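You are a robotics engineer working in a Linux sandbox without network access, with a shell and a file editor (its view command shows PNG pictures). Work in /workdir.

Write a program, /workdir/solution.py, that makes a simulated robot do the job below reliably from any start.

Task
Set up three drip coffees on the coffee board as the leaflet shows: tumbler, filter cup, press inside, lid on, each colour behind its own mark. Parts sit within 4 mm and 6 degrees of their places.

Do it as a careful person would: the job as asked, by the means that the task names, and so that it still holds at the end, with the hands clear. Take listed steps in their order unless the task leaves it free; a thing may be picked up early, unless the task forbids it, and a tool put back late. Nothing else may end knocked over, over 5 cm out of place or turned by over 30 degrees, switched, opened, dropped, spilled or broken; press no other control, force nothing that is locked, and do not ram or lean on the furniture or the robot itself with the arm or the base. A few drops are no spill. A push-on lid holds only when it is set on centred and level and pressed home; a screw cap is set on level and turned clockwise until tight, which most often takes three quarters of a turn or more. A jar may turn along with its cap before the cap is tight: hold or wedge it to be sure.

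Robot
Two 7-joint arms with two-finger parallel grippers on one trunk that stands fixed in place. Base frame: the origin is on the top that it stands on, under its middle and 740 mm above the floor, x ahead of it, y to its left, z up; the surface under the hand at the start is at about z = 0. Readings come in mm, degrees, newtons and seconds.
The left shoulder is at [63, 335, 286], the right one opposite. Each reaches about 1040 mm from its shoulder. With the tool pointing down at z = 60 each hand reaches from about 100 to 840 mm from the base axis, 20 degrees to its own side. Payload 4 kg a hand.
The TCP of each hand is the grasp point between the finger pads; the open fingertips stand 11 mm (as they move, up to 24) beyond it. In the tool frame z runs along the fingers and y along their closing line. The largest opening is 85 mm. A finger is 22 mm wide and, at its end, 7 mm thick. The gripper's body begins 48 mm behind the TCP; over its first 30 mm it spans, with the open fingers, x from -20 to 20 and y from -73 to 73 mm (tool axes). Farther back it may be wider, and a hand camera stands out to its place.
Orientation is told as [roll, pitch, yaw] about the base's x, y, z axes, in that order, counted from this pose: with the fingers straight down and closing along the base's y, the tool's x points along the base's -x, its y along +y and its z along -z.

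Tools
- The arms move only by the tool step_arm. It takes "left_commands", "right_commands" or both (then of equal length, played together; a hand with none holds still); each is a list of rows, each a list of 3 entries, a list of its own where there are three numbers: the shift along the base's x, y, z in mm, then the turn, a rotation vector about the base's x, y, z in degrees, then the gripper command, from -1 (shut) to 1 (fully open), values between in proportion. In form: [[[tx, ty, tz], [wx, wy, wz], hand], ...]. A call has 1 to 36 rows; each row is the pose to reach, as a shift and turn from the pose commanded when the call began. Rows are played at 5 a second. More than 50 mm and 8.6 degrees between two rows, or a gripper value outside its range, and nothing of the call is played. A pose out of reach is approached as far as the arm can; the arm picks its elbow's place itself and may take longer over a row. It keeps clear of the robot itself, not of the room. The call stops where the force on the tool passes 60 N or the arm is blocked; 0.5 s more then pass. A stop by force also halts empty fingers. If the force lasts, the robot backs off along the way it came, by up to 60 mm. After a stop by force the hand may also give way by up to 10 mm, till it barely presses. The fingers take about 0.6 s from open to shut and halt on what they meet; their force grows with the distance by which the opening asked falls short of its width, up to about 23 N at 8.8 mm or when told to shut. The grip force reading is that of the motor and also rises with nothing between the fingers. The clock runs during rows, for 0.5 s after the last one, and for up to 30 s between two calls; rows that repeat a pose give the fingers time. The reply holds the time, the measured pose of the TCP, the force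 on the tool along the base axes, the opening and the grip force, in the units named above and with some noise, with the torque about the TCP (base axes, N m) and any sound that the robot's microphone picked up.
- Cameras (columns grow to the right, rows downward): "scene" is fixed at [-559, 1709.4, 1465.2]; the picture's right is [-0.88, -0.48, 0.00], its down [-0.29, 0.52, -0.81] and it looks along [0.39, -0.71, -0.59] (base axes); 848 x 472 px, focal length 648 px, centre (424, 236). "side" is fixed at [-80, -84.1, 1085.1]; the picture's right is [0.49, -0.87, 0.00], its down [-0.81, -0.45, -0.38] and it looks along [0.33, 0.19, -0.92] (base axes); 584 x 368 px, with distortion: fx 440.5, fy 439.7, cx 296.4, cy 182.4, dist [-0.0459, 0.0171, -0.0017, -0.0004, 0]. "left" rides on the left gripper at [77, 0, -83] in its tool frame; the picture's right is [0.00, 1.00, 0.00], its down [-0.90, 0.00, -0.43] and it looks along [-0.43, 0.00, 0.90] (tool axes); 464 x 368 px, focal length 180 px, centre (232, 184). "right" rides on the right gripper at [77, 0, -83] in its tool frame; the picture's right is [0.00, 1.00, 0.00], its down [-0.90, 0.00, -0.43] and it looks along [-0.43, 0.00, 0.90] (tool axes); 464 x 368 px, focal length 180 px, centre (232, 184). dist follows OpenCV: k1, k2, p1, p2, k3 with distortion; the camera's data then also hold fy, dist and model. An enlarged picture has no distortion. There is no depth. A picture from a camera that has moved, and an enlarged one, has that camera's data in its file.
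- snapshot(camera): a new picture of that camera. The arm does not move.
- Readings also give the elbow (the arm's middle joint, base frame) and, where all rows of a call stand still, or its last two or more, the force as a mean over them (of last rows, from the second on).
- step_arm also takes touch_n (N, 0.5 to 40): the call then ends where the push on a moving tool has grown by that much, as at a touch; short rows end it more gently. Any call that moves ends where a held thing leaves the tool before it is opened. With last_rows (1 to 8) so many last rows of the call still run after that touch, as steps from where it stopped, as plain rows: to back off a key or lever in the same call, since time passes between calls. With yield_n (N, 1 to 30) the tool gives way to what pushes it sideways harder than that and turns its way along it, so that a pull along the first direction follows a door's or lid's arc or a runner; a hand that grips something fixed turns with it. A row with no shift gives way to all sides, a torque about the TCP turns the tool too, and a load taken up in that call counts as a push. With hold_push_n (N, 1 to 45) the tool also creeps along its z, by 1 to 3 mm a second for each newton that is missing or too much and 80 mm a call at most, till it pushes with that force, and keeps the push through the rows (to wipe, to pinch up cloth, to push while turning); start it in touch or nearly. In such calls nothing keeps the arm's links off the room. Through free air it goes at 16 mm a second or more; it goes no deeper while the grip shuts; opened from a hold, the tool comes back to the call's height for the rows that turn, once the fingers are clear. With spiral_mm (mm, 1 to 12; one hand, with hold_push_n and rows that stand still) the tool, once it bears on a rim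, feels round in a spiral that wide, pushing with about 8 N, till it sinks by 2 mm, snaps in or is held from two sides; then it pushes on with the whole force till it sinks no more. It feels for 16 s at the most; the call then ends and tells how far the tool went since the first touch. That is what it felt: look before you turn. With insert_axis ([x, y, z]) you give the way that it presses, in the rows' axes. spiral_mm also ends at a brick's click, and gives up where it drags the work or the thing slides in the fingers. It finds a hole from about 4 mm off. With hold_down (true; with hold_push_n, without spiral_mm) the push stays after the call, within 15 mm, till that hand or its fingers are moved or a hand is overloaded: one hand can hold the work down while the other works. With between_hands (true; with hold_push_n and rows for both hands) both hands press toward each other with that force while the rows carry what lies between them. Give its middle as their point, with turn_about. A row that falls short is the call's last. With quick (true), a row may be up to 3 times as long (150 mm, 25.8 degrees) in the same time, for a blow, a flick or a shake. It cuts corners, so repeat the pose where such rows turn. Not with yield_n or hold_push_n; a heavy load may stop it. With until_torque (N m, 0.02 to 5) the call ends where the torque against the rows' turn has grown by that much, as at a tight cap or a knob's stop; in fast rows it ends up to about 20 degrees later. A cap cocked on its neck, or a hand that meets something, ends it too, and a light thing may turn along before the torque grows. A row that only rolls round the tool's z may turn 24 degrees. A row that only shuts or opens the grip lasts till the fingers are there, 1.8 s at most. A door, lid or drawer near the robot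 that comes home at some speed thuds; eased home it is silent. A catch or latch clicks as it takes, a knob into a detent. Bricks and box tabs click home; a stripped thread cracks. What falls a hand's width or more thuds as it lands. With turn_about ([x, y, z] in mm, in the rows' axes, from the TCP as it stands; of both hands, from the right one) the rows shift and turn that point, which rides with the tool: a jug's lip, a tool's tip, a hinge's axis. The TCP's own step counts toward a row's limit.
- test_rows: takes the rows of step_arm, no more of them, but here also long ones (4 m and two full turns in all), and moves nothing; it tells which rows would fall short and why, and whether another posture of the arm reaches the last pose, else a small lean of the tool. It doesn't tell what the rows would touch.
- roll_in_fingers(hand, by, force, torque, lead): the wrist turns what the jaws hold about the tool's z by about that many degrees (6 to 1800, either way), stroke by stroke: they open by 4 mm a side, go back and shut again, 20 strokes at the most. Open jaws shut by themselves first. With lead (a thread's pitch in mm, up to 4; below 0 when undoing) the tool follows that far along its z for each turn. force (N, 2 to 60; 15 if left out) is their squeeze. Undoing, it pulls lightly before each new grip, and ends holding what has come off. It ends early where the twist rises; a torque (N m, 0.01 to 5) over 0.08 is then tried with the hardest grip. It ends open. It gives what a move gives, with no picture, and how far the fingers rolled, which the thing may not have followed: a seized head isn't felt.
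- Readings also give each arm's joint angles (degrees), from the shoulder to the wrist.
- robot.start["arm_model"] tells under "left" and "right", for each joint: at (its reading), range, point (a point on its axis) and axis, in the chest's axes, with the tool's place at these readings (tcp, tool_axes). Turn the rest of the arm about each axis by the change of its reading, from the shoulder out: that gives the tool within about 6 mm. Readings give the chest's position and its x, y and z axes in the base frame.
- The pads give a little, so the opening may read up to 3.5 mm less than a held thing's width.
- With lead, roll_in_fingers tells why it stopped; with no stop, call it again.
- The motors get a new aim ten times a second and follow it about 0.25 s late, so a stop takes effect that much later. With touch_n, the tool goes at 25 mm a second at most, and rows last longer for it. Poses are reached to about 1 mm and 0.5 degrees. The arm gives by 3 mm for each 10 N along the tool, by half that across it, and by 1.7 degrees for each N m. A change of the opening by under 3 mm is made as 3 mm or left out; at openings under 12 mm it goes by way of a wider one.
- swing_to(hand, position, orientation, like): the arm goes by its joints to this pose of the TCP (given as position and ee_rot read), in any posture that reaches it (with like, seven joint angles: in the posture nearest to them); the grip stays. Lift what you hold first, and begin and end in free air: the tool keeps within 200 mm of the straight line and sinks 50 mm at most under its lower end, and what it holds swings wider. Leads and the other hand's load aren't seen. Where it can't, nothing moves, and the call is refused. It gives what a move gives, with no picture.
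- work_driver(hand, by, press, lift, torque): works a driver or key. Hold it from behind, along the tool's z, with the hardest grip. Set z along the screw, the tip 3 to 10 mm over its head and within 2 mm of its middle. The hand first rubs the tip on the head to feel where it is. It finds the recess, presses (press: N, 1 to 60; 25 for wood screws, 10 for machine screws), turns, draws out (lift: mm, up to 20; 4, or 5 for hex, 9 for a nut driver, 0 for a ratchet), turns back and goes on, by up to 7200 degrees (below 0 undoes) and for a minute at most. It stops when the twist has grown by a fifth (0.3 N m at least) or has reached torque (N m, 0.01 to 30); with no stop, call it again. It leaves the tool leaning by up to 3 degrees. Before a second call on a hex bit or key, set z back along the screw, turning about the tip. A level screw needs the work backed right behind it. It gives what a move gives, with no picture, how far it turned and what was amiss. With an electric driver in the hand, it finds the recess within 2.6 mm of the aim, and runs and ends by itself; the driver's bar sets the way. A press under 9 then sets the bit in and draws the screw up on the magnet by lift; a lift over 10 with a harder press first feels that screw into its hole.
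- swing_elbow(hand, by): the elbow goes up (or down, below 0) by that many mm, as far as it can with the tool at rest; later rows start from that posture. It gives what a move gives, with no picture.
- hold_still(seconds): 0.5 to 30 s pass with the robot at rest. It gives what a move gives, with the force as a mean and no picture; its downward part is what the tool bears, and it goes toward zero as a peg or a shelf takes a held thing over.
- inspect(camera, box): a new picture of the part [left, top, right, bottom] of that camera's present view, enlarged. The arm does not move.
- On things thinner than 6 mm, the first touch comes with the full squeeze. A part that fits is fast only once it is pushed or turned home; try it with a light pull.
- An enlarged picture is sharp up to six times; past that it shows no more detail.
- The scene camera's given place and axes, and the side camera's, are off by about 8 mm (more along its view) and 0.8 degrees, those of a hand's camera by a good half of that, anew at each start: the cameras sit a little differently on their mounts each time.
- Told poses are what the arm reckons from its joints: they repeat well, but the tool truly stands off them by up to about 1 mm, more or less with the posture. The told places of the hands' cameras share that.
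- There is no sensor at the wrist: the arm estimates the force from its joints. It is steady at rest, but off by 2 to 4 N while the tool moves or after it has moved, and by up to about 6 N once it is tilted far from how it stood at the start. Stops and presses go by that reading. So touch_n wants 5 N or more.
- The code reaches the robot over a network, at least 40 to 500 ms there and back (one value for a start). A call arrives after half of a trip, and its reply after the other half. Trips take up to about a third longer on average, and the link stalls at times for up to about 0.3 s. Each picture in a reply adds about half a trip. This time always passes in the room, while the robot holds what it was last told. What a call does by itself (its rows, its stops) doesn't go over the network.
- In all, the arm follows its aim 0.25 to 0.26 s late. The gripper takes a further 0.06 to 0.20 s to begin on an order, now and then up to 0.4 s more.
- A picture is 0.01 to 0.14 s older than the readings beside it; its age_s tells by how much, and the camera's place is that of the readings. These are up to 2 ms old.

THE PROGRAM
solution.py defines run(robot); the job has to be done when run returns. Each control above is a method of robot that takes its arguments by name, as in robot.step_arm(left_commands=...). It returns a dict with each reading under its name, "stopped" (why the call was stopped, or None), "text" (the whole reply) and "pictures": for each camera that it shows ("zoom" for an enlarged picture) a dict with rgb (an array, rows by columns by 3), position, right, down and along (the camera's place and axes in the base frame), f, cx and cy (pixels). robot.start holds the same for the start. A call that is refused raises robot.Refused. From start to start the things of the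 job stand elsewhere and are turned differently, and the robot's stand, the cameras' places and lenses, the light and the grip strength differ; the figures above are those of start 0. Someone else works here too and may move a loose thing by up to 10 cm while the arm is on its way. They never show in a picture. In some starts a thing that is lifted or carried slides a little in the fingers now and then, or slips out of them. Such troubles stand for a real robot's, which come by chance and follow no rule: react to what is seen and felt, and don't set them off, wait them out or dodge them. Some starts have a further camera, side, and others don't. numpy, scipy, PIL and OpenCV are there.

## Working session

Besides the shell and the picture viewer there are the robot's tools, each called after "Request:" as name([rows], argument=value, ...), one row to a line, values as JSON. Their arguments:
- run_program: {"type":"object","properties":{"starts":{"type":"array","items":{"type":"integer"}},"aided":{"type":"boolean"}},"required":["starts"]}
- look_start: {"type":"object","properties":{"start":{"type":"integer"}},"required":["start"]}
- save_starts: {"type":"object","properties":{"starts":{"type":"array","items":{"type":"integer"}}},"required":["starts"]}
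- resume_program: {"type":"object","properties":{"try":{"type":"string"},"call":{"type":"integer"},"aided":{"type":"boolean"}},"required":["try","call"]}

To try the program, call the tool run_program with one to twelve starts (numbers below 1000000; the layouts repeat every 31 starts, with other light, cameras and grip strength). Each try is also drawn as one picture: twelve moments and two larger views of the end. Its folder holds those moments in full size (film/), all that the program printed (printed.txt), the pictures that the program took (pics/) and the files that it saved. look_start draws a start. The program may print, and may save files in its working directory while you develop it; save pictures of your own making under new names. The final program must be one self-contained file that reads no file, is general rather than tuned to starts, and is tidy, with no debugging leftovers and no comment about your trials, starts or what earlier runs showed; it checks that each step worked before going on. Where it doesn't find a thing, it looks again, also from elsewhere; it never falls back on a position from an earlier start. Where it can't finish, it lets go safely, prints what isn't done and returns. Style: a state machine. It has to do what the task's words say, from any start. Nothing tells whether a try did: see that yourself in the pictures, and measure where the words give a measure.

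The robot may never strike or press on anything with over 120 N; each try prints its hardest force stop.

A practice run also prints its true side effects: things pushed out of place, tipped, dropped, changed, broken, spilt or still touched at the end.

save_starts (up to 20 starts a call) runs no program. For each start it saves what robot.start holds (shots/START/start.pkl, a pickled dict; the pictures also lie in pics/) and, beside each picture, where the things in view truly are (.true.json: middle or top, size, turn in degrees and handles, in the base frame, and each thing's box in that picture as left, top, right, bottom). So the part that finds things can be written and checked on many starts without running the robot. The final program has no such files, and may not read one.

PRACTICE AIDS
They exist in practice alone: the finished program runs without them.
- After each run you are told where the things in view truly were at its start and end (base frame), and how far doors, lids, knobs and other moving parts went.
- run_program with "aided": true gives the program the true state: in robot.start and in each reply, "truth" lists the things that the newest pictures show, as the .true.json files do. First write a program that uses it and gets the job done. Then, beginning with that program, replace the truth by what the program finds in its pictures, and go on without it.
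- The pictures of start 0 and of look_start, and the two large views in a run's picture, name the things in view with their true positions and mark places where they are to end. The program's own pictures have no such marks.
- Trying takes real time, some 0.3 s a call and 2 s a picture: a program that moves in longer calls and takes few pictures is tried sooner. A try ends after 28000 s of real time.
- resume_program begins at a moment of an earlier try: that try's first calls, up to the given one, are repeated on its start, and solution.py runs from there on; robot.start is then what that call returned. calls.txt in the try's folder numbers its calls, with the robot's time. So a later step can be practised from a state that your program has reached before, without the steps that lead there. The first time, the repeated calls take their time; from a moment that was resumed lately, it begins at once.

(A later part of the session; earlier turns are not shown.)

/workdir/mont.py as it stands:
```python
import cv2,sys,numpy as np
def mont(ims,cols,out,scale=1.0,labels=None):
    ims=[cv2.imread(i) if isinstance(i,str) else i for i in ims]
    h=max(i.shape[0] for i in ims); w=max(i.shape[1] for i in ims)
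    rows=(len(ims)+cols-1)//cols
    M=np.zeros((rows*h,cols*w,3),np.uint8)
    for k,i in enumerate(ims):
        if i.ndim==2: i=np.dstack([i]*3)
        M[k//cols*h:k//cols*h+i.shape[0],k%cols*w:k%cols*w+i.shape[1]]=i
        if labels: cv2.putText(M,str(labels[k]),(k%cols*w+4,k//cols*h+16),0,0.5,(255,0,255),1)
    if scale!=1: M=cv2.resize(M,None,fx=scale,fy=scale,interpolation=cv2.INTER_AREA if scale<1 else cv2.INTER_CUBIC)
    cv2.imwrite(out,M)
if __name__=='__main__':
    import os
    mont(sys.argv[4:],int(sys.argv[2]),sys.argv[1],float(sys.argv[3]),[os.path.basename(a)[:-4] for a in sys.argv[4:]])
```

View /workdir/v/a.png

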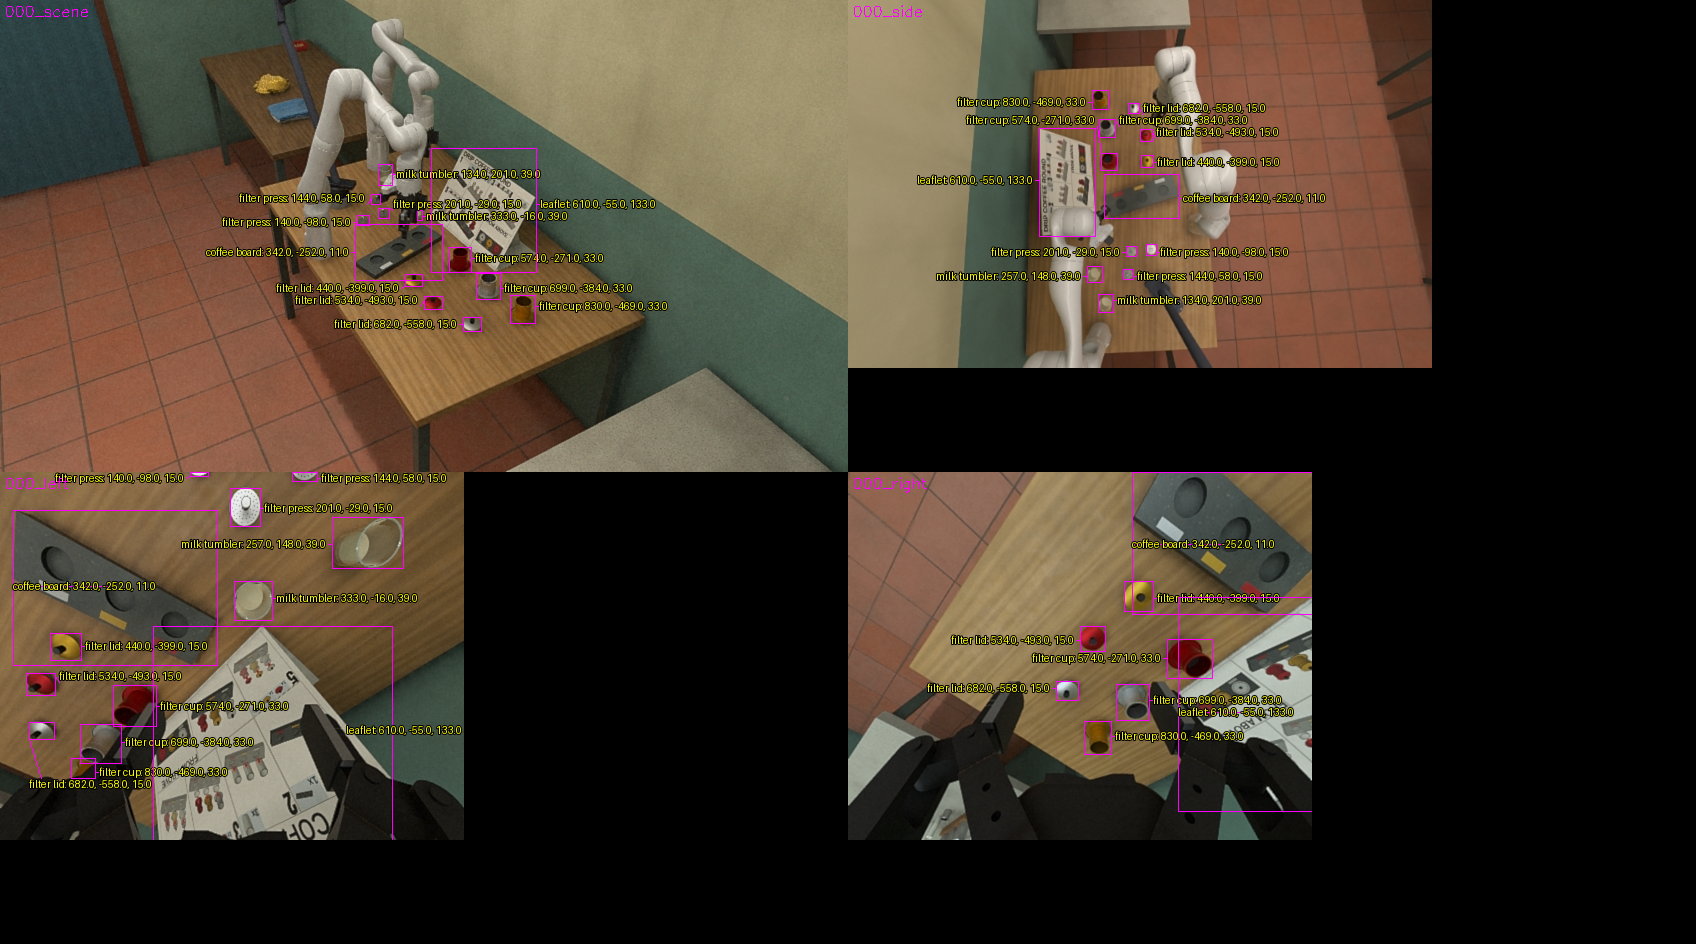

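View /workdir/v/b.png

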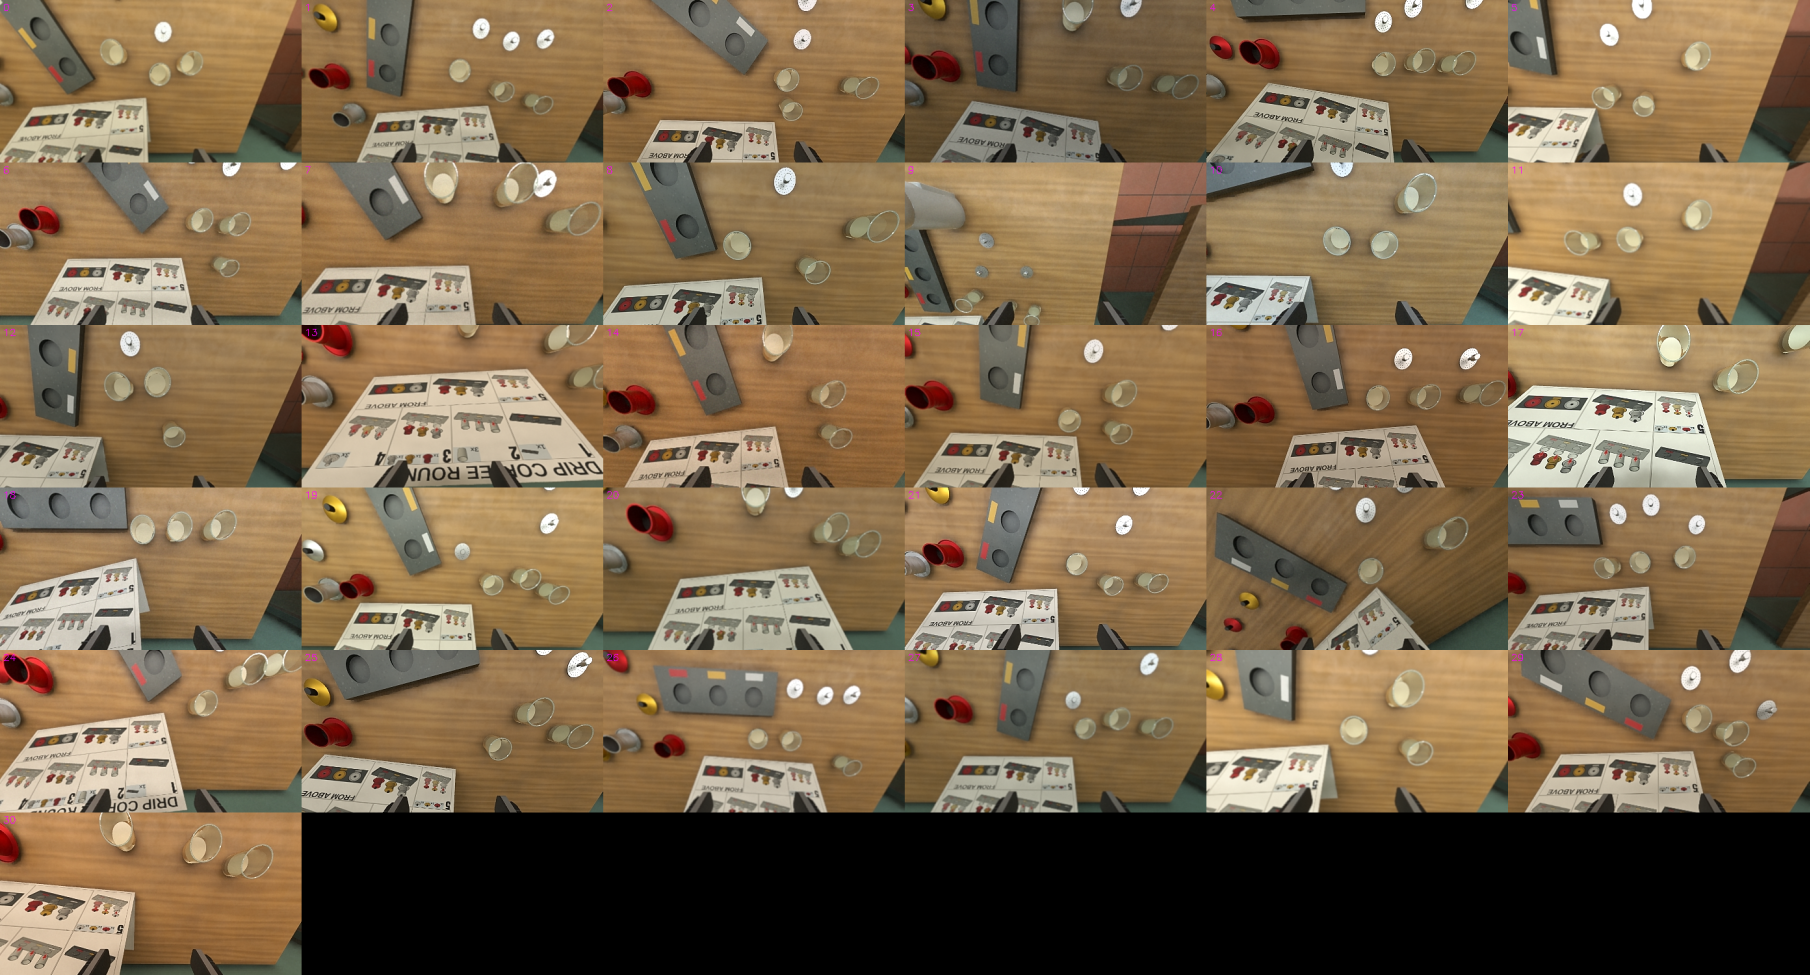

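```bash
cd /workdir; cat > exlib.py <<'E'
import numpy as np, cv2, pickle
from scipy.spatial.transform import Rotation as Rot, Slerp
R0=np.diag([-1.,1,-1])
def tool(yaw,lean=0,roll=0):
    return Rot.from_euler('xyz',[roll,lean,yaw],degrees=True).as_matrix()@R0
def proj(p,X):
    d=np.array(X,float)-p['position']
    z=d@p['along']
    return np.stack([p['cx']+p['f']*(d@p['right'])/z, p['cy']+p['f']*(d@p['down'])/z],-1)
class B:
    def __init__(s,robot):
        s.r=robot; s.st=robot.start; s.grip={'left':1,'right':1}; s.log=[]; s.cam={}
    def pose(s,h):
        return np.array(s.st[h+'_position']), Rot.from_euler('xyz',s.st[h+'_ee_rot'],degrees=True).as_matrix()@R0
    def go(s,h,p=None,R=None,g=None,step=40,**kw):
        p0,Ra=s.pose(h)
        p=p0 if p is None else np.array(p,float); R=Ra if R is None else R
        if g is not None: s.grip[h]=g
        w=Rot.from_matrix(R@Ra.T).as_rotvec(degrees=True)
        n=int(min(36,max(2,np.ceil(np.linalg.norm(p-p0)/step),np.ceil(np.linalg.norm(w)/7))))
        rows=[[list((p-p0)*k/n),list(w*k/n),s.grip[h]] for k in range(1,n+1)]
        if g is not None: rows=(rows+[rows[-1]]*4)[:36]
        s.st=s.r.step_arm(**{h+'_commands':rows},**kw)
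        q,Q=s.pose(h)
        print(h,'go',np.round(p,1),'err',np.round(q-p,1),np.round(Rot.from_matrix(Q@R.T).as_rotvec(degrees=True),1),s.st['stopped'],'open',s.st[h+'_opening'],s.st[h+'_grasp_force'],'F',s.st[h+'_wrist_force'],'q',s.st[h+'_joint angles'])
        return s.st
    def swing(s,h,p,e,like=None):
        kw={} if like is None else dict(like=like)
        s.st=s.r.swing_to(hand=h,position=list(p),orientation=list(e),**kw)
        print('swing',s.st['text'])
    def keep(s,tag,r,pic):
        s.log.append(dict(tag=tag,pic=pic,st={k:v for k,v in s.st.items() if k not in('pictures','arm_model')},truth=r.get('truth')))
    def snap(s,c,tag=''):
        r=s.r.snapshot(camera=c); p=r['pictures'][c]; s.cam[c]=p; s.keep(tag+':'+c,r,p); return p
    def zoom(s,c,X,z,tag=''):
        if c in('left','right'):
            p,R=s.pose(c)
            cam=dict(position=p+R@[77,0,-83],right=R[:,1],down=R@[-.9,0,-.43],along=R@[-.43,0,.9],f=179.5,cx=232,cy=184); W,H=464,368
        else:
            cam=s.r.start['pictures'][c]; H,W=cam['rgb'].shape[:2]
        u,v=proj(cam,X); w,h=W/z/2,H/z/2
        u=np.clip(u,w,W-w); v=np.clip(v,h,H-h)
        r=s.r.inspect(camera=c,box=[float(u-w),float(v-h),float(u+w),float(v+h)]); p=r['pictures']['zoom']; s.keep(tag+':'+c,r,p); return p
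    def save(s): pickle.dump(s.log,open('log.pkl','wb'))
E
cat exlib.py > solution.py; cat >> solution.py <<'E'
def run(robot):
    b=B(robot)
    try: main(b)
    finally: b.save()
def main(b):
    L,R='left','right'
    b.go(R,[330,-300,330],tool(-40))
    b.go(L,[330,400,330],tool(-90))
    # board views, left hand
    for yaw in (-90,-150,-210,-270,-330):
        b.go(L,[310,128,200],tool(yaw))
        b.snap(L,f'cal{yaw}')
        b.zoom(L,[310,128,22],2.5,f'calz{yaw}')
    b.go(L,[310,128,200],tool(-240))
    b.go(L,[310,128,70],tool(-244))
    b.zoom(L,[310,128,22],2.5,'recess')
    b.go(L,[310,128,200],tool(-180))
    b.go(L,[309,473,200],tool(-90))
    b.go(L,[309,473,110],tool(-90))
    b.zoom(L,[309,473,10],5,'press')
    b.go(L,[309,473,23],tool(-90),g=0)
    b.snap(L,'presspre')
    b.go(L,g=-1)
    b.snap(L,'pressheld')
    b.go(L,[309,473,220])
    b.zoom(L,[309,473,205],2.5,'pressheld')
    b.go(L,[330,100,300],tool(-180))
    # right camera looks at it from the side
    b.go(R,[330,-130,260],tool(-90,0))
    b.go(R,[330,-130,260],tool(-180,0))
    b.go(R,[330,-130,260],tool(-270,0))
    b.go(R,[330,-130,230],tool(-270,-50))
    b.snap(R,'side')
    b.zoom(R,[330,100,295],6,'press_side')
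    b.zoom(R,[330,100,380],1.7,'hand_side')
    b.go(L,[330,100,300],tool(-90))
    b.zoom(R,[330,100,380],1.7,'hand_front')
    b.zoom(R,[330,100,310],6,'press_front')
    b.go(L,[330,100,300],tool(-270))
    b.zoom(R,[330,100,380],1.7,'hand_back')
    b.go(L,[309,473,220],tool(-180))
    b.go(L,[309,473,40],tool(-180))
    b.go(L,[309,473,20],touch_n=6)
    b.go(L,g=0)
    b.go(L,[309,473,200],g=1)
    # tumbler
    b.go(L,[367,338,200],tool(-90))
    b.go(L,[367,338,130],tool(-90))
    b.zoom(L,[367,338,50],3,'tumbler')
    b.go(L,[367,338,58])
    b.go(L,g=-1)
    b.snap(L,'tumblerheld')
    b.go(L,[367,338,220])
    b.snap(L,'tumblerheld')
    b.go(L,[330,100,320],tool(-180))
    b.zoom(R,[330,100,300],4,'tumbler_side')
    b.go(L,[330,100,320],tool(-90))
    b.zoom(R,[330,100,300],4,'tumbler_front')
    b.zoom(R,[330,100,380],1.7,'hand_front')
    b.go(R,[330,-200,330],tool(-270,0))
    b.go(L,[310,128,120],tool(-154))
    b.go(L,[310,128,85])
    b.go(L,[310,128,55],touch_n=6)
    b.snap(L,'tumblerset')
    b.go(L,g=1)
    b.go(L,[310,128,200])
    b.snap(L,'tumblerdone')
    b.go(L,[330,330,330],tool(-90))
    # cup
    b.go(R,[373,-75,250],tool(-180))
    b.go(R,[373,-75,130],tool(-180))
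    b.zoom(R,[373,-75,40],2.5,'cup')
    b.go(R,[373,-75,48])
    b.go(R,g=-1)
    b.snap(R,'cupheld')
    b.go(R,[373,-75,220])
    b.snap(R,'cupheld')
    b.go(R,[330,-50,370],tool(-180))
    b.go(L,[330,180,260],tool(-90))
    b.go(L,[330,180,250],tool(-90,-50))
    b.zoom(L,[330,-50,355],3.5,'cup_side')
    b.go(R,[330,-50,450],tool(-180))
    b.zoom(L,[330,-50,435],3.5,'cup_below')
    b.go(L,[330,330,330],tool(-90))
    b.go(R,[310,128,250],tool(-154))
    b.go(R,[310,128,160])
    b.go(R,[310,128,125],touch_n=6)
    b.go(R,g=1)
    b.go(R,[310,128,260])
    b.zoom(R,[310,128,150],3,'cupdone')
    # lid
    b.go(R,[353,-215,260],tool(-180))
    b.go(R,[353,-215,110],tool(-180),g=0)
    b.zoom(R,[353,-215,10],4,'lid')
    b.go(R,[353,-215,28])
    b.go(R,g=-1)
    b.go(R,[353,-215,220])
    b.zoom(R,[353,-215,205],2.2,'lidheld')
    b.go(R,[330,-50,330],tool(-180))
    b.go(L,[330,180,260],tool(-90))
    b.go(L,[330,180,250],tool(-90,-50))
    b.zoom(L,[330,-50,320],6,'lid_side')
    b.go(R,[330,-50,450],tool(-180))
    b.zoom(L,[330,-50,435],6,'lid_below')
    b.go(L,[330,330,330],tool(-90))
    b.go(R,[310,128,250],tool(-154))
    b.go(R,[310,128,195])
    b.go(R,[310,128,165],touch_n=6)
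    b.go(R,g=0)
    b.go(R,[310,128,280])
    b.zoom(R,[310,128,150],3,'liddone')
    b.zoom('scene',[310,128,90],6,'stack')
E
```

```text
(no output)
```

Request:
run_program(starts=[0], aided=true)

```text
start 0: the program ran to its end; ended at 205 s after 112 calls; force stops 0; side effects: none; picture: runs/005_start0/film.png
truly, at the start (base frame, mm): coffee board middle [310.0, 128.0, 11.0], turned 26.0 degrees; milk tumbler middle [367.0, 338.0, 39.0], turned -62.0 degrees; filter cup middle [488.0, -89.0, 33.0], turned -57.0 degrees; filter press middle [216.0, 350.0, 15.0], turned 29.0 degrees; filter lid middle [150.0, -241.0, 15.0], turned -82.0 degrees; milk tumbler middle [419.0, 462.0, 39.0], turned -80.0 degrees; filter cup middle [374.0, -356.0, 33.0], turned -68.0 degrees; filter press middle [196.0, 437.0, 15.0], turned -59.0 degrees; filter lid middle [132.0, -98.0, 15.0], turned -89.0 degrees; milk tumbler middle [392.0, 544.0, 39.0], turned -88.0 degrees; filter cup middle [373.0, -75.0, 33.0], turned -93.0 degrees; filter press middle [309.0, 473.0, 15.0], turned -84.0 degrees; filter lid middle [353.0, -215.0, 15.0], turned -81.0 degrees; leaflet middle [616.0, 219.0, 133.0], turned -85.0 degrees
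truly, at the end (base frame, mm): coffee board middle [310.0, 128.0, 11.0], turned 26.0 degrees; milk tumbler middle [306.0, 137.0, 56.0], turned -126.0 degrees; filter cup middle [488.0, -89.0, 33.0], turned -57.0 degrees; filter press middle [216.0, 350.0, 15.0], turned 29.0 degrees; filter lid middle [150.0, -241.0, 15.0], turned -82.0 degrees; milk tumbler middle [419.0, 462.0, 39.0], turned -80.0 degrees; filter cup middle [374.0, -356.0, 33.0], turned -68.0 degrees; filter press middle [196.0, 437.0, 15.0], turned -59.0 degrees; filter lid middle [132.0, -98.0, 15.0], turned -89.0 degrees; milk tumbler middle [392.0, 544.0, 39.0], turned -88.0 degrees; filter cup middle [299.0, 152.0, 120.0], turned -65.0 degrees; filter press middle [309.0, 472.0, 15.0], turned -169.0 degrees; filter lid middle [295.0, 14.0, 15.0], turned -94.0 degrees; leaflet middle [616.0, 219.0, 133.0], turned -85.0 degrees
] None open 85.1 0.0 F [1.2, -1.1, -0.2] q [40.8, 35.9, -37.8, 72.3, 21.3, 78.4, -51.3]
right go [ 353. -215.  260.] err [ 0.2 -0.9 -0.5] [ 0.   0.2 -0. ] None open 85.1 0.0 F [0.9, 0.7, -0.4] q [-5.8, 5.9, -29.1, 110.5, 3.1, 64.6, -24.6]
right go [ 353. -215.  110.] err [-0.4  1.2 -0.3] [-0.1  0.2  0. ] None open 43.2 0.0 F [0.3, -1.6, 1.0] q [0.8, 22.4, -26.3, 126.0, 17.0, 35.2, -39.4]
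right go [ 353. -215.   28.] err [ 0.7 -0.2  3.1] [-0.1 -0.1  0. ] None open 47.4 9.0 F [-0.9, -1.6, 14.5] q [10.1, 33.5, -14.9, 130.4, 26.4, 18.9, -47.8]
right go [ 353.7 -215.2   31.1] err [1.2 0.2 6.3] [ 0.1 -0.5  0. ] None open 16.3 22.6 F [-1.6, -2.9, 27.9] q [9.6, 32.5, -15.5, 130.4, 26.1, 19.7, -47.5]
right go [ 353. -215.  220.] err [ -1.7   0.  -10. ] [-0.2  0.4 -0. ] None open 16.3 23.2 F [0.1, 1.2, -2.2] q [-6.4, 10.3, -32.1, 116.8, 7.0, 54.9, -29.4]
right go [330. -50. 330.] err [ 0.4 -0.2  1. ] [ 0.3  0.1 -0.1] None open 16.3 22.7 F [-0.6, -1.8, -0.2] q [15.8, 14.4, -38.5, 88.9, 8.8, 79.7, -55.0]
left go [330. 180. 260.] err [-0.2 -0.9  0.4] [ 0.1  0.1 -0.3] None open 85.1 0.0 F [-1.0, -1.1, 2.1] q [37.6, 3.4, 9.1, 112.3, -0.5, 64.5, -118.0]
left go [330. 180. 250.] err [0.3 1.2 0.3] [-0.   0.1  0.2] None open 85.1 0.0 F [-2.4, -0.3, 0.3] q [6.4, 13.0, 29.3, 130.4, -53.5, 74.8, -34.2]
right go [330. -50. 450.] err [-0.1 -0.2  0. ] [-0.1 -0.2 -0.1] None open 16.3 22.3 F [0.0, -0.2, -1.9] q [17.3, 14.5, -40.9, 66.9, 9.9, 101.8, -55.3]
left go [330. 330. 330.] err [ 0.3  0.4 -0.5] [-0.2 -0.   0.3] None open 85.1 0.0 F [-1.8, -2.3, 1.6] q [18.1, -5.8, 16.7, 107.6, 1.5, 78.0, -92.1]
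right go [310. 128. 250.] err [ 0.2  0.5 -0.7] [-0.2  0.2  0.2] None open 16.3 23.0 F [1.1, -1.7, 0.4] q [39.0, 37.9, -42.0, 72.9, 24.7, 78.4, -53.6]
right go [310. 128. 195.] err [-0.2  0.1  1.1] [-0.1 -0.   0. ] None open 16.3 22.5 F [1.9, 0.1, 0.7] q [39.2, 40.3, -40.2, 78.9, 26.2, 70.5, -55.3]
right go [310. 128. 165.] err [-0.3  0.8 30.6] [ 0.1  0.  -0.1] stopped in row 1 (right hand): the force on the tool changed by as much as was asked; the commanded pose now lies on the row's line, as far along as the tool got open 16.3 22.7 F [1.3, -0.1, 0.8] q [39.4, 40.4, -40.0, 78.7, 26.1, 70.5, -55.2]
right go [309.7 128.8 195.6] err [-0.6 -0.7  0. ] [0. 0. 0.] None open 43.2 0.0 F [1.1, -1.0, 0.5] q [39.3, 40.3, -40.0, 78.9, 26.1, 70.4, -55.3]
right go [310. 128. 280.] err [0.  0.2 0.8] [ 0.3 -0.1  0.1] None open 43.2 0.0 F [0.5, -0.4, -1.1] q [39.9, 36.1, -40.8, 69.2, 22.7, 82.6, -51.8]
```

```bash
cd /workdir; cut -c1-200 runs/005_start0/printed.txt; ls runs/005_start0; python3 - <<'E'
import pickle,cv2,numpy as np
from mont import mont
L=pickle.load(open('runs/005_start0/log.pkl','rb'))
ims=[l['pic']['rgb'][...,::-1].copy() for l in L]; tags=[f"{i} {l['tag']}" for i,l in enumerate(L)]
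print(tags)
mont(ims[10:26],4,'v/a.png',1,tags[10:26])
mont([i[:368,:464] for i in ims[26:]],4,'v/b.png',1,tags[26:])
E
```

```text
right go [ 330. -300.  330.] err [ 0.  -0.8  0.1] [0.1 0.1 0.1] None open 85.1 0.0 F [0.8, 0.7, -0.6] q [6.7, -4.9, 0.9, 106.9, 0.0, 78.0, 134.2]
left go [330. 400. 330.] err [-0.2  0.1 -0.9] [-0.2 -0.1  0. ] None open 85.1 0.0 F [0.0, 0.0, 1.1] q [44.7, -9.0, 52.0, 107.5, 7.1, 78.1, -84.5]
left go [310. 128. 200.] err [ 0.3 -0.4  0.2] [0.2 0.1 0.1] None open 85.1 0.2 F [0.2, 0.4, 1.6] q [62.7, 10.2, 27.8, 118.1, -5.8, 53.3, -122.0]
left go [310. 128. 200.] err [-0.5  0.2  1.3] [-0.  -0.1 -0.1] None open 85.1 0.1 F [-2.1, 0.1, 1.3] q [54.4, 9.4, 18.0, 118.2, -3.6, 52.7, -64.2]
left go [310. 128. 200.] err [ 0.5  0.6 -0.5] [ 0.1 -0.2  0.2] None open 85.1 0.0 F [0.0, -0.9, 0.4] q [46.4, 9.7, 8.8, 117.9, -1.6, 52.5, -7.0]
left go [310. 128. 200.] err [-0.7 -0.5 -0.6] [ 0.4 -0.  -0.5] None open 85.1 0.1 F [-1.7, -1.1, -1.2] q [38.5, 10.1, -0.7, 117.4, 0.5, 52.8, 51.0]
left go [310. 128. 200.] err [0.6 0.1 0.6] [-0.   0.2  0.3] None open 85.1 0.0 F [1.2, -0.8, 2.5] q [32.9, 10.1, -6.4, 117.2, 1.2, 52.9, 109.7]
left go [310. 128. 200.] err [0.4 0.  0.1] [ 0.3 -0.1  0.1] None open 85.1 0.0 F [-1.5, -0.7, 1.2] q [42.3, 9.9, 4.0, 117.5, -0.6, 52.8, 21.9]
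left go [310. 128.  70.] err [-0.5  0.6 -1.1] [-0.5  0.3 -0.1] None open 85.1 0.0 F [-0.2, 2.0, 1.0] q [40.7, 26.3, 3.3, 128.6, -4.7, 25.2, 30.5]
left go [310. 128. 200.] err [-0.3 -0.1  0.9] [-0.   0.2  0.1] None open 85.1 0.1 F [-0.9, -0.8, -1.6] q [57.0, 9.8, 21.3, 117.9, -4.6, 53.2, -33.4]
left go [309. 473. 200.] err [ 0.1 -0.1 -0.2] [-0.2  0.3  0.2] None open 85.1 0.0 F [-0.8, -1.6, 0.2] q [21.6, 7.6, 58.1, 124.0, -8.1, 52.6, -48.9]
left go [309. 473. 110.] err [-0.4 -0.6 -0.2] [ 0.2  0.1 -0.1] None open 85.1 0.0 F [-0.4, -1.7, 2.1] q [7.8, 21.2, 47.9, 132.9, -27.2, 35.5, -29.0]
left go [309. 473.  23.] err [1.4 1.  3.7] [-0.  -1.1 -0.3] stopped in row 7 (left hand): the held thing left the tool; the commanded pose is now the measured one open 36.8 0.0 F [0.2, -0.6, 0.4] q [-
left go [310.4 474.   26.7] err [0.8 0.7 2. ] [0.  0.5 0.1] None open 14.1 23.1 F [-0.7, -1.8, 9.5] q [-11.1, 33.0, 26.0, 136.8, -49.7, 18.7, -8.4]
left go [309. 473. 220.] err [-1.1 -1.1 -2.9] [-0.1 -0.4 -0.1] None open 14.1 22.9 F [1.1, 0.3, -0.4] q [23.1, 3.1, 57.1, 123.0, -3.9, 54.6, -53.4]
left go [330. 100. 300.] err [ 1.   0.5 -1. ] [ 0.3  0.  -0. ] None open 14.1 23.0 F [-0.6, 1.1, 0.5] q [59.0, 7.5, 21.6, 100.4, -2.6, 72.8, -36.8]
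right go [ 330. -130.  260.] err [-0.4  0.7 -0.9] [-0.3  0.1 -0. ] None open 85.1 0.1 F [-0.5, -1.5, 0.0] q [23.1, 7.9, -15.3, 107.7, 2.5, 64.9, 50.6]
right go [ 330. -130.  260.] err [ 0.7 -0.5  0.5] [-0.1 -0.1 -0.3] None open 85.1 0.0 F [0.2, -0.5, 0.8] q [29.9, 7.3, -7.1, 107.9, 1.1, 64.9, -37.7]
right go [ 330. -130.  260.] err [-0.4  0.1  0.1] [-0.2  0.2  0.2] None open 85.1 0.1 F [0.0, -0.2, -0.7] q [36.6, 7.2, 0.2, 107.9, 0.0, 65.2, -126.2]
right go [ 330. -130.  230.] err [ 1.  -0.1 -0.4] [ 0.  -0.2 -0.1] None open 85.1 0.0 F [-0.5, -1.6, 1.6] q [-12.8, 14.4, -5.7, 133.1, -59.6, 59.5, -38.2]
left go [330. 100. 300.] err [ 0.2  0.  -1. ] [ 0.1  0.1 -0.1] None open 14.1 23.3 F [-1.5, 0.0, 3.1] q [64.1, 7.5, 27.5, 100.7, -3.6, 72.8, -125.6]
left go [330. 100. 300.] err [0.1 0.2 0. ] [0.1 0.1 0.3] None open 14.1 22.8 F [0.0, 0.3, 0.2] q [49.3, 7.3, 10.4, 100.1, -1.3, 72.8, 51.1]
left go [309. 473. 220.] err [-0.9  1.5  0.2] [ 0.1 -0.1 -0.1] None open 14.1 22.6 F [-0.5, -0.5, 0.1] q [10.5, 3.2, 43.5, 121.6, -2.7, 55.9, 34.6]
left go [309. 473.  40.] err [ 0.4 -1.7  0.1] [-0.2  0.1 -0.2] None open 14.1 22.9 F [-2.9, -1.2, 1.7] q [-13.3, 30.2, 22.0, 136.3, -36.0, 18.9, 67.2]
left go [309. 473.  20.] err [ 0.8 -1.   8.4] [0. 0. 0.] stopped in row 2 (left hand): the force on the tool changed by as much as was asked; the commanded pose now lies on the row's line, as far alon
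left go [309.8 472.   28.4] err [-0.6  0.6  0.1] [0. 0. 0.] None open 42.9 0.0 F [-1.7, -1.3, 1.0] q [-16.2, 32.1, 18.6, 136.5, -37.9, 16.2, 69.1]
left go [309. 473. 200.] err [-0.5  0.  -0.6] [-0.  -0.1 -0. ] None open 84.8 0.0 F [-1.6, 0.2, 0.0] q [8.0, 5.9, 42.2, 123.9, -5.2, 51.9, 37.5]
left go [367. 338. 200.] err [ 1.2 -0.3  0.4] [0.3 0.3 0.3] None open 84.8 0.1 F [-3.2, 0.4, 1.0] q [36.9, 9.5, 44.1, 120.5, -7.8, 53.1, -78.7]
left go [367. 338. 130.] err [0.1 0.3 0. ] [-0.2  0.  -0.3] None open 84.8 0.2 F [-1.4, -0.3, 1.5] q [29.7, 18.4, 39.6, 127.7, -18.8, 39.5, -66.6]
left go [367. 338.  58.] err [-0.7 -0.3 -0.5] [ 0.1  0.1 -0. ] None open 84.8 0.0 F [-0.5, 1.6, 1.7] q [19.7, 29.0, 28.5, 132.2, -32.7, 25.6, -53.9]
left go [366.3 337.7  57.5] err [ 0.5 -0.1  0.3] [-0.1 -0.2  0. ] None open 57.3 21.9 F [-0.7, -1.0, 1.8] q [19.6, 28.9, 28.4, 132.3, -32.8, 25.4, -53.7]
left go [367. 338. 220.] err [-0.5  1.   0.3] [-0.1  0.1 -0. ] None open 57.3 22.1 F [0.0, 0.0, 0.3] q [37.6, 6.7, 44.4, 118.7, -6.0, 56.7, -79.8]
left go [330. 100. 320.] err [-0.2 -0.7 -0.1] [0.  0.  0.2] None open 57.3 22.0 F [-0.7, -0.6, -2.3] q [56.8, 6.5, 18.6, 97.4, -2.1, 76.4, -37.9]
left go [330. 100. 320.] err [ 0.4 -0.3  0.4] [-0.1 -0.2 -0.1] None open 57.3 22.3 F [-1.3, -0.1, -0.8] q [65.2, 6.5, 28.4, 97.7, -3.1, 76.3, -126.2]
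right go [ 330. -200.  330.] err [-0.2 -0.4  0.8] [ 0.   0.  -0.3] None open 85.1 0.1 F [1.5, -1.6, -0.6] q [6.3, -0.6, -18.8, 102.8, -0.2, 77.8, -115.3]
left go [310. 128. 120.] err [-0.4  0.  -1.1] [ 0.2 -0.  -0.2] None open 57.3 21.6 F [-0.6, -0.1, -0.1] q [53.3, 19.3, 18.1, 125.6, -9.7, 36.5, -54.2]
left go [310. 128.  85.] err [0.2 0.4 0.9] [-0.  -0.   0.1] None open 57.3 21.5 F [-0.4, -0.7, 0.5] q [51.1, 24.1, 15.9, 127.7, -12.7, 29.8, -51.4]
left go [310. 128.  55.] err [ 0.5  0.  24.8] [0. 0. 0.] stopped in row 1 (left hand): the force on the tool changed by as much as was asked; the commanded pose now lies on the row's line, as far alon
left go [310.5 128.   79.8] err [ 0.1  0.  -0.1] [0. 0. 0.] None open 85.1 0.1 F [-1.7, 1.4, 2.0] q [50.6, 25.0, 15.3, 128.0, -13.3, 28.5, -50.8]
left go [310. 128. 200.] err [-0.3  0.8  0.3] [-0.2 -0.1 -0. ] None open 85.1 0.1 F [0.0, -1.7, 0.3] q [55.9, 9.6, 19.8, 118.2, -4.0, 52.8, -59.8]
left go [330. 330. 330.] err [-0.2  0.1 -0.1] [0. 0. 0.] None open 85.1 0.2 F [-2.9, 0.5, 0.7] q [37.9, -7.4, 33.5, 108.1, 4.1, 78.1, -95.5]
right go [373. -75. 250.] err [ 0.2  0.3 -0.4] [-0.2  0.1  0.3] None open 85.1 0.0 F [1.0, -1.1, 0.1] q [15.0, 19.6, -32.4, 97.2, 11.4, 66.7, -50.2]
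right go [373. -75. 130.] err [ 0.  -0.6 -0.4] [-0.1 -0.1 -0. ] None open 85.1 0.1 F [0.0, -0.7, -0.3] q [18.2, 29.3, -29.1, 109.0, 19.3, 46.5, -57.7]
right go [373. -75.  48.] err [-0.3 -0.1 -0.1] [0. 0. 0.] None open 85.1 0.0 F [-0.4, -1.5, -0.6] q [23.5, 38.0, -22.3, 113.5, 25.4, 33.2, -63.0]
right go [372.7 -75.1  47.9] err [0.1 0.1 0.7] [ 0.1 -0.1 -0.2] None open 57.0 22.8 F [-1.2, 0.1, 0.1] q [23.6, 37.8, -22.2, 113.6, 25.3, 33.1, -63.2]
right go [373. -75. 220.] err [0.  0.1 0.4] [0. 0. 0.] None open 57.0 22.7 F [-0.7, -0.8, -1.1] q [15.0, 21.4, -32.6, 100.9, 13.1, 61.3, -52.3]
right go [330. -50. 370.] err [ 0.1 -0.5 -0.2] [-0.  -0.2 -0.2] None open 57.0 23.0 F [0.3, 0.0, -0.5] q [19.0, 13.0, -34.8, 82.6, 7.5, 86.6, -53.8]
left go [330. 180. 260.] err [-0.4 -0.9 -0.3] [ 0.1  0.  -0. ] None open 85.1 0.0 F [0.4, 0.9, 1.2] q [46.7, 3.2, 18.8, 112.7, -1.1, 64.3, -117.5]
left go [330. 180. 250.] err [0.  1.  0.2] [-0.1  0.2  0.3] None open 85.1 0.1 F [-0.3, 0.1, 1.9] q [14.0, 13.9, 38.8, 130.7, -54.1, 77.2, -32.4]
right go [330. -50. 450.] err [-0.5  0.4  0.2] [-0.1  0.2  0.2] None open 57.0 22.1 F [0.3, -1.1, -2.6] q [21.4, 13.9, -34.6, 66.7, 7.9, 101.8, -53.3]
left go [330. 330. 330.] err [0.1 0.1 0.6] [ 0.1 -0.  -0.4] None open 85.1 0.1 F [-2.0, -1.4, 1.0] q [27.2, -6.4, 24.3, 107.6, 2.8, 78.2, -93.2]
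right go [310. 128. 250.] err [0.4 0.2 1. ] [ 0.3  0.1 -0. ] None open 57.0 22.6 F [0.0, -0.1, -0.1] q [40.3, 36.5, -38.3, 73.4, 22.0, 77.1, -51.8]
right go [310. 128. 160.] err [ 0.5 -0.2 -0.2] [ 0.  -0.1 -0. ] None open 57.0 22.6 F [-0.9, -1.5, -0.3] q [40.3, 41.5, -36.7, 82.8, 26.0, 64.0, -55.4]
right go [310. 128. 125.] err [ 0.1 -0.7 23.5] [-0.   0.1  0. ] stopped in row 2 (right hand): the force on the tool changed by as much as was asked; the commanded pose now lies on the row's line, as 
right go [310.1 127.3 148.5] err [ 0.   0.  -0.8] [0. 0. 0.] None open 85.1 0.2 F [0.1, -1.1, 0.3] q [40.6, 42.3, -36.1, 83.8, 26.3, 62.3, -55.8]
right go [310. 128. 260.] err [-0.3  0.6  0.9] [ 0.1 -0.   0. ] None open 85.1 0.0 F [1.2, -1.1, -0.2] q [40.8, 35.9, -37.8, 72.3, 21.3, 78.4, -51.3]
right go [ 353. -215.  260.] err [ 0.2 -0.9 -0.5] [ 0.   0.2 -0. ] None open 85.1 0.0 F [0.9, 0.7, -0.4] q [-5.8, 5.9, -29.1, 110.5, 3.1, 64.6, -24.6]
right go [ 353. -215.  110.] err [-0.4  1.2 -0.3] [-0.1  0.2  0. ] None open 43.2 0.0 F [0.3, -1.6, 1.0] q [0.8, 22.4, -26.3, 126.0, 17.0, 35.2, -39.4]
right go [ 353. -215.   28.] err [ 0.7 -0.2  3.1] [-0.1 -0.1  0. ] None open 47.4 9.0 F [-0.9, -1.6, 14.5] q [10.1, 33.5, -14.9, 130.4, 26.4, 18.9, -47.8]
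right go [ 353.7 -215.2   31.1] err [1.2 0.2 6.3] [ 0.1 -0.5  0. ] None open 16.3 22.6 F [-1.6, -2.9, 27.9] q [9.6, 32.5, -15.5, 130.4, 26.1, 19.7, -47.5]
right go [ 353. -215.  220.] err [ -1.7   0.  -10. ] [-0.2  0.4 -0. ] None open 16.3 23.2 F [0.1, 1.2, -2.2] q [-6.4, 10.3, -32.1, 116.8, 7.0, 54.9, -29.4]
right go [330. -50. 330.] err [ 0.4 -0.2  1. ] [ 0.3  0.1 -0.1] None open 16.3 22.7 F [-0.6, -1.8, -0.2] q [15.8, 14.4, -38.5, 88.9, 8.8, 79.7, -55.0]
left go [330. 180. 260.] err [-0.2 -0.9  0.4] [ 0.1  0.1 -0.3] None open 85.1 0.0 F [-1.0, -1.1, 2.1] q [37.6, 3.4, 9.1, 112.3, -0.5, 64.5, -118.0]
left go [330. 180. 250.] err [0.3 1.2 0.3] [-0.   0.1  0.2] None open 85.1 0.0 F [-2.4, -0.3, 0.3] q [6.4, 13.0, 29.3, 130.4, -53.5, 74.8, -34.2]
right go [330. -50. 450.] err [-0.1 -0.2  0. ] [-0.1 -0.2 -0.1] None open 16.3 22.3 F [0.0, -0.2, -1.9] q [17.3, 14.5, -40.9, 66.9, 9.9, 101.8, -55.3]
left go [330. 330. 330.] err [ 0.3  0.4 -0.5] [-0.2 -0.   0.3] None open 85.1 0.0 F [-1.8, -2.3, 1.6] q [18.1, -5.8, 16.7, 107.6, 1.5, 78.0, -92.1]
right go [310. 128. 250.] err [ 0.2  0.5 -0.7] [-0.2  0.2  0.2] None open 16.3 23.0 F [1.1, -1.7, 0.4] q [39.0, 37.9, -42.0, 72.9, 24.7, 78.4, -53.6]
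right go [310. 128. 195.] err [-0.2  0.1  1.1] [-0.1 -0.   0. ] None open 16.3 22.5 F [1.9, 0.1, 0.7] q [39.2, 40.3, -40.2, 78.9, 26.2, 70.5, -55.3]
right go [310. 128. 165.] err [-0.3  0.8 30.6] [ 0.1  0.  -0.1] stopped in row 1 (right hand): the force on the tool changed by as much as was asked; the commanded pose now lies on the row's line, as 
right go [309.7 128.8 195.6] err [-0.6 -0.7  0. ] [0. 0. 0.] None open 43.2 0.0 F [1.1, -1.0, 0.5] q [39.3, 40.3, -40.0, 78.9, 26.1, 70.4, -55.3]
right go [310. 128. 280.] err [0.  0.2 0.8] [ 0.3 -0.1  0.1] None open 43.2 0.0 F [0.5, -0.4, -1.1] q [39.9, 36.1, -40.8, 69.2, 22.7, 82.6, -51.8]
calls.txt
film
film.png
log.pkl
pics
printed.txt
solution.py
['0 cal-90:left', '1 calz-90:left', '2 cal-150:left', '3 calz-150:left', '4 cal-210:left', '5 calz-210:left', '6 cal-270:left', '7 calz-270:left', '8 cal-330:left', '9 calz-330:left', '10 recess:left', '11 press:left', '12 presspre:left', '13 pressheld:left', '14 pressheld:left', '15 side:right', '16 press_side:right', '17 hand_side:right', '18 hand_front:right', '19 press_front:right', '20 hand_back:right', '21 tumbler:left', '22 tumblerheld:left', '23 tumblerheld:left', '24 tumbler_side:right', '25 tumbler_front:right', '26 hand_front:right', '27 tumblerset:left', '28 tumblerdone:left', '29 cup:right', '30 cupheld:right', '31 cupheld:right', '32 cup_side:left', '33 cup_below:left', '34 cupdone:right', '35 lid:right', '36 lidheld:right', '37 lid_side:left', '38 lid_below:left', '39 liddone:right', '40 stack:scene']
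```

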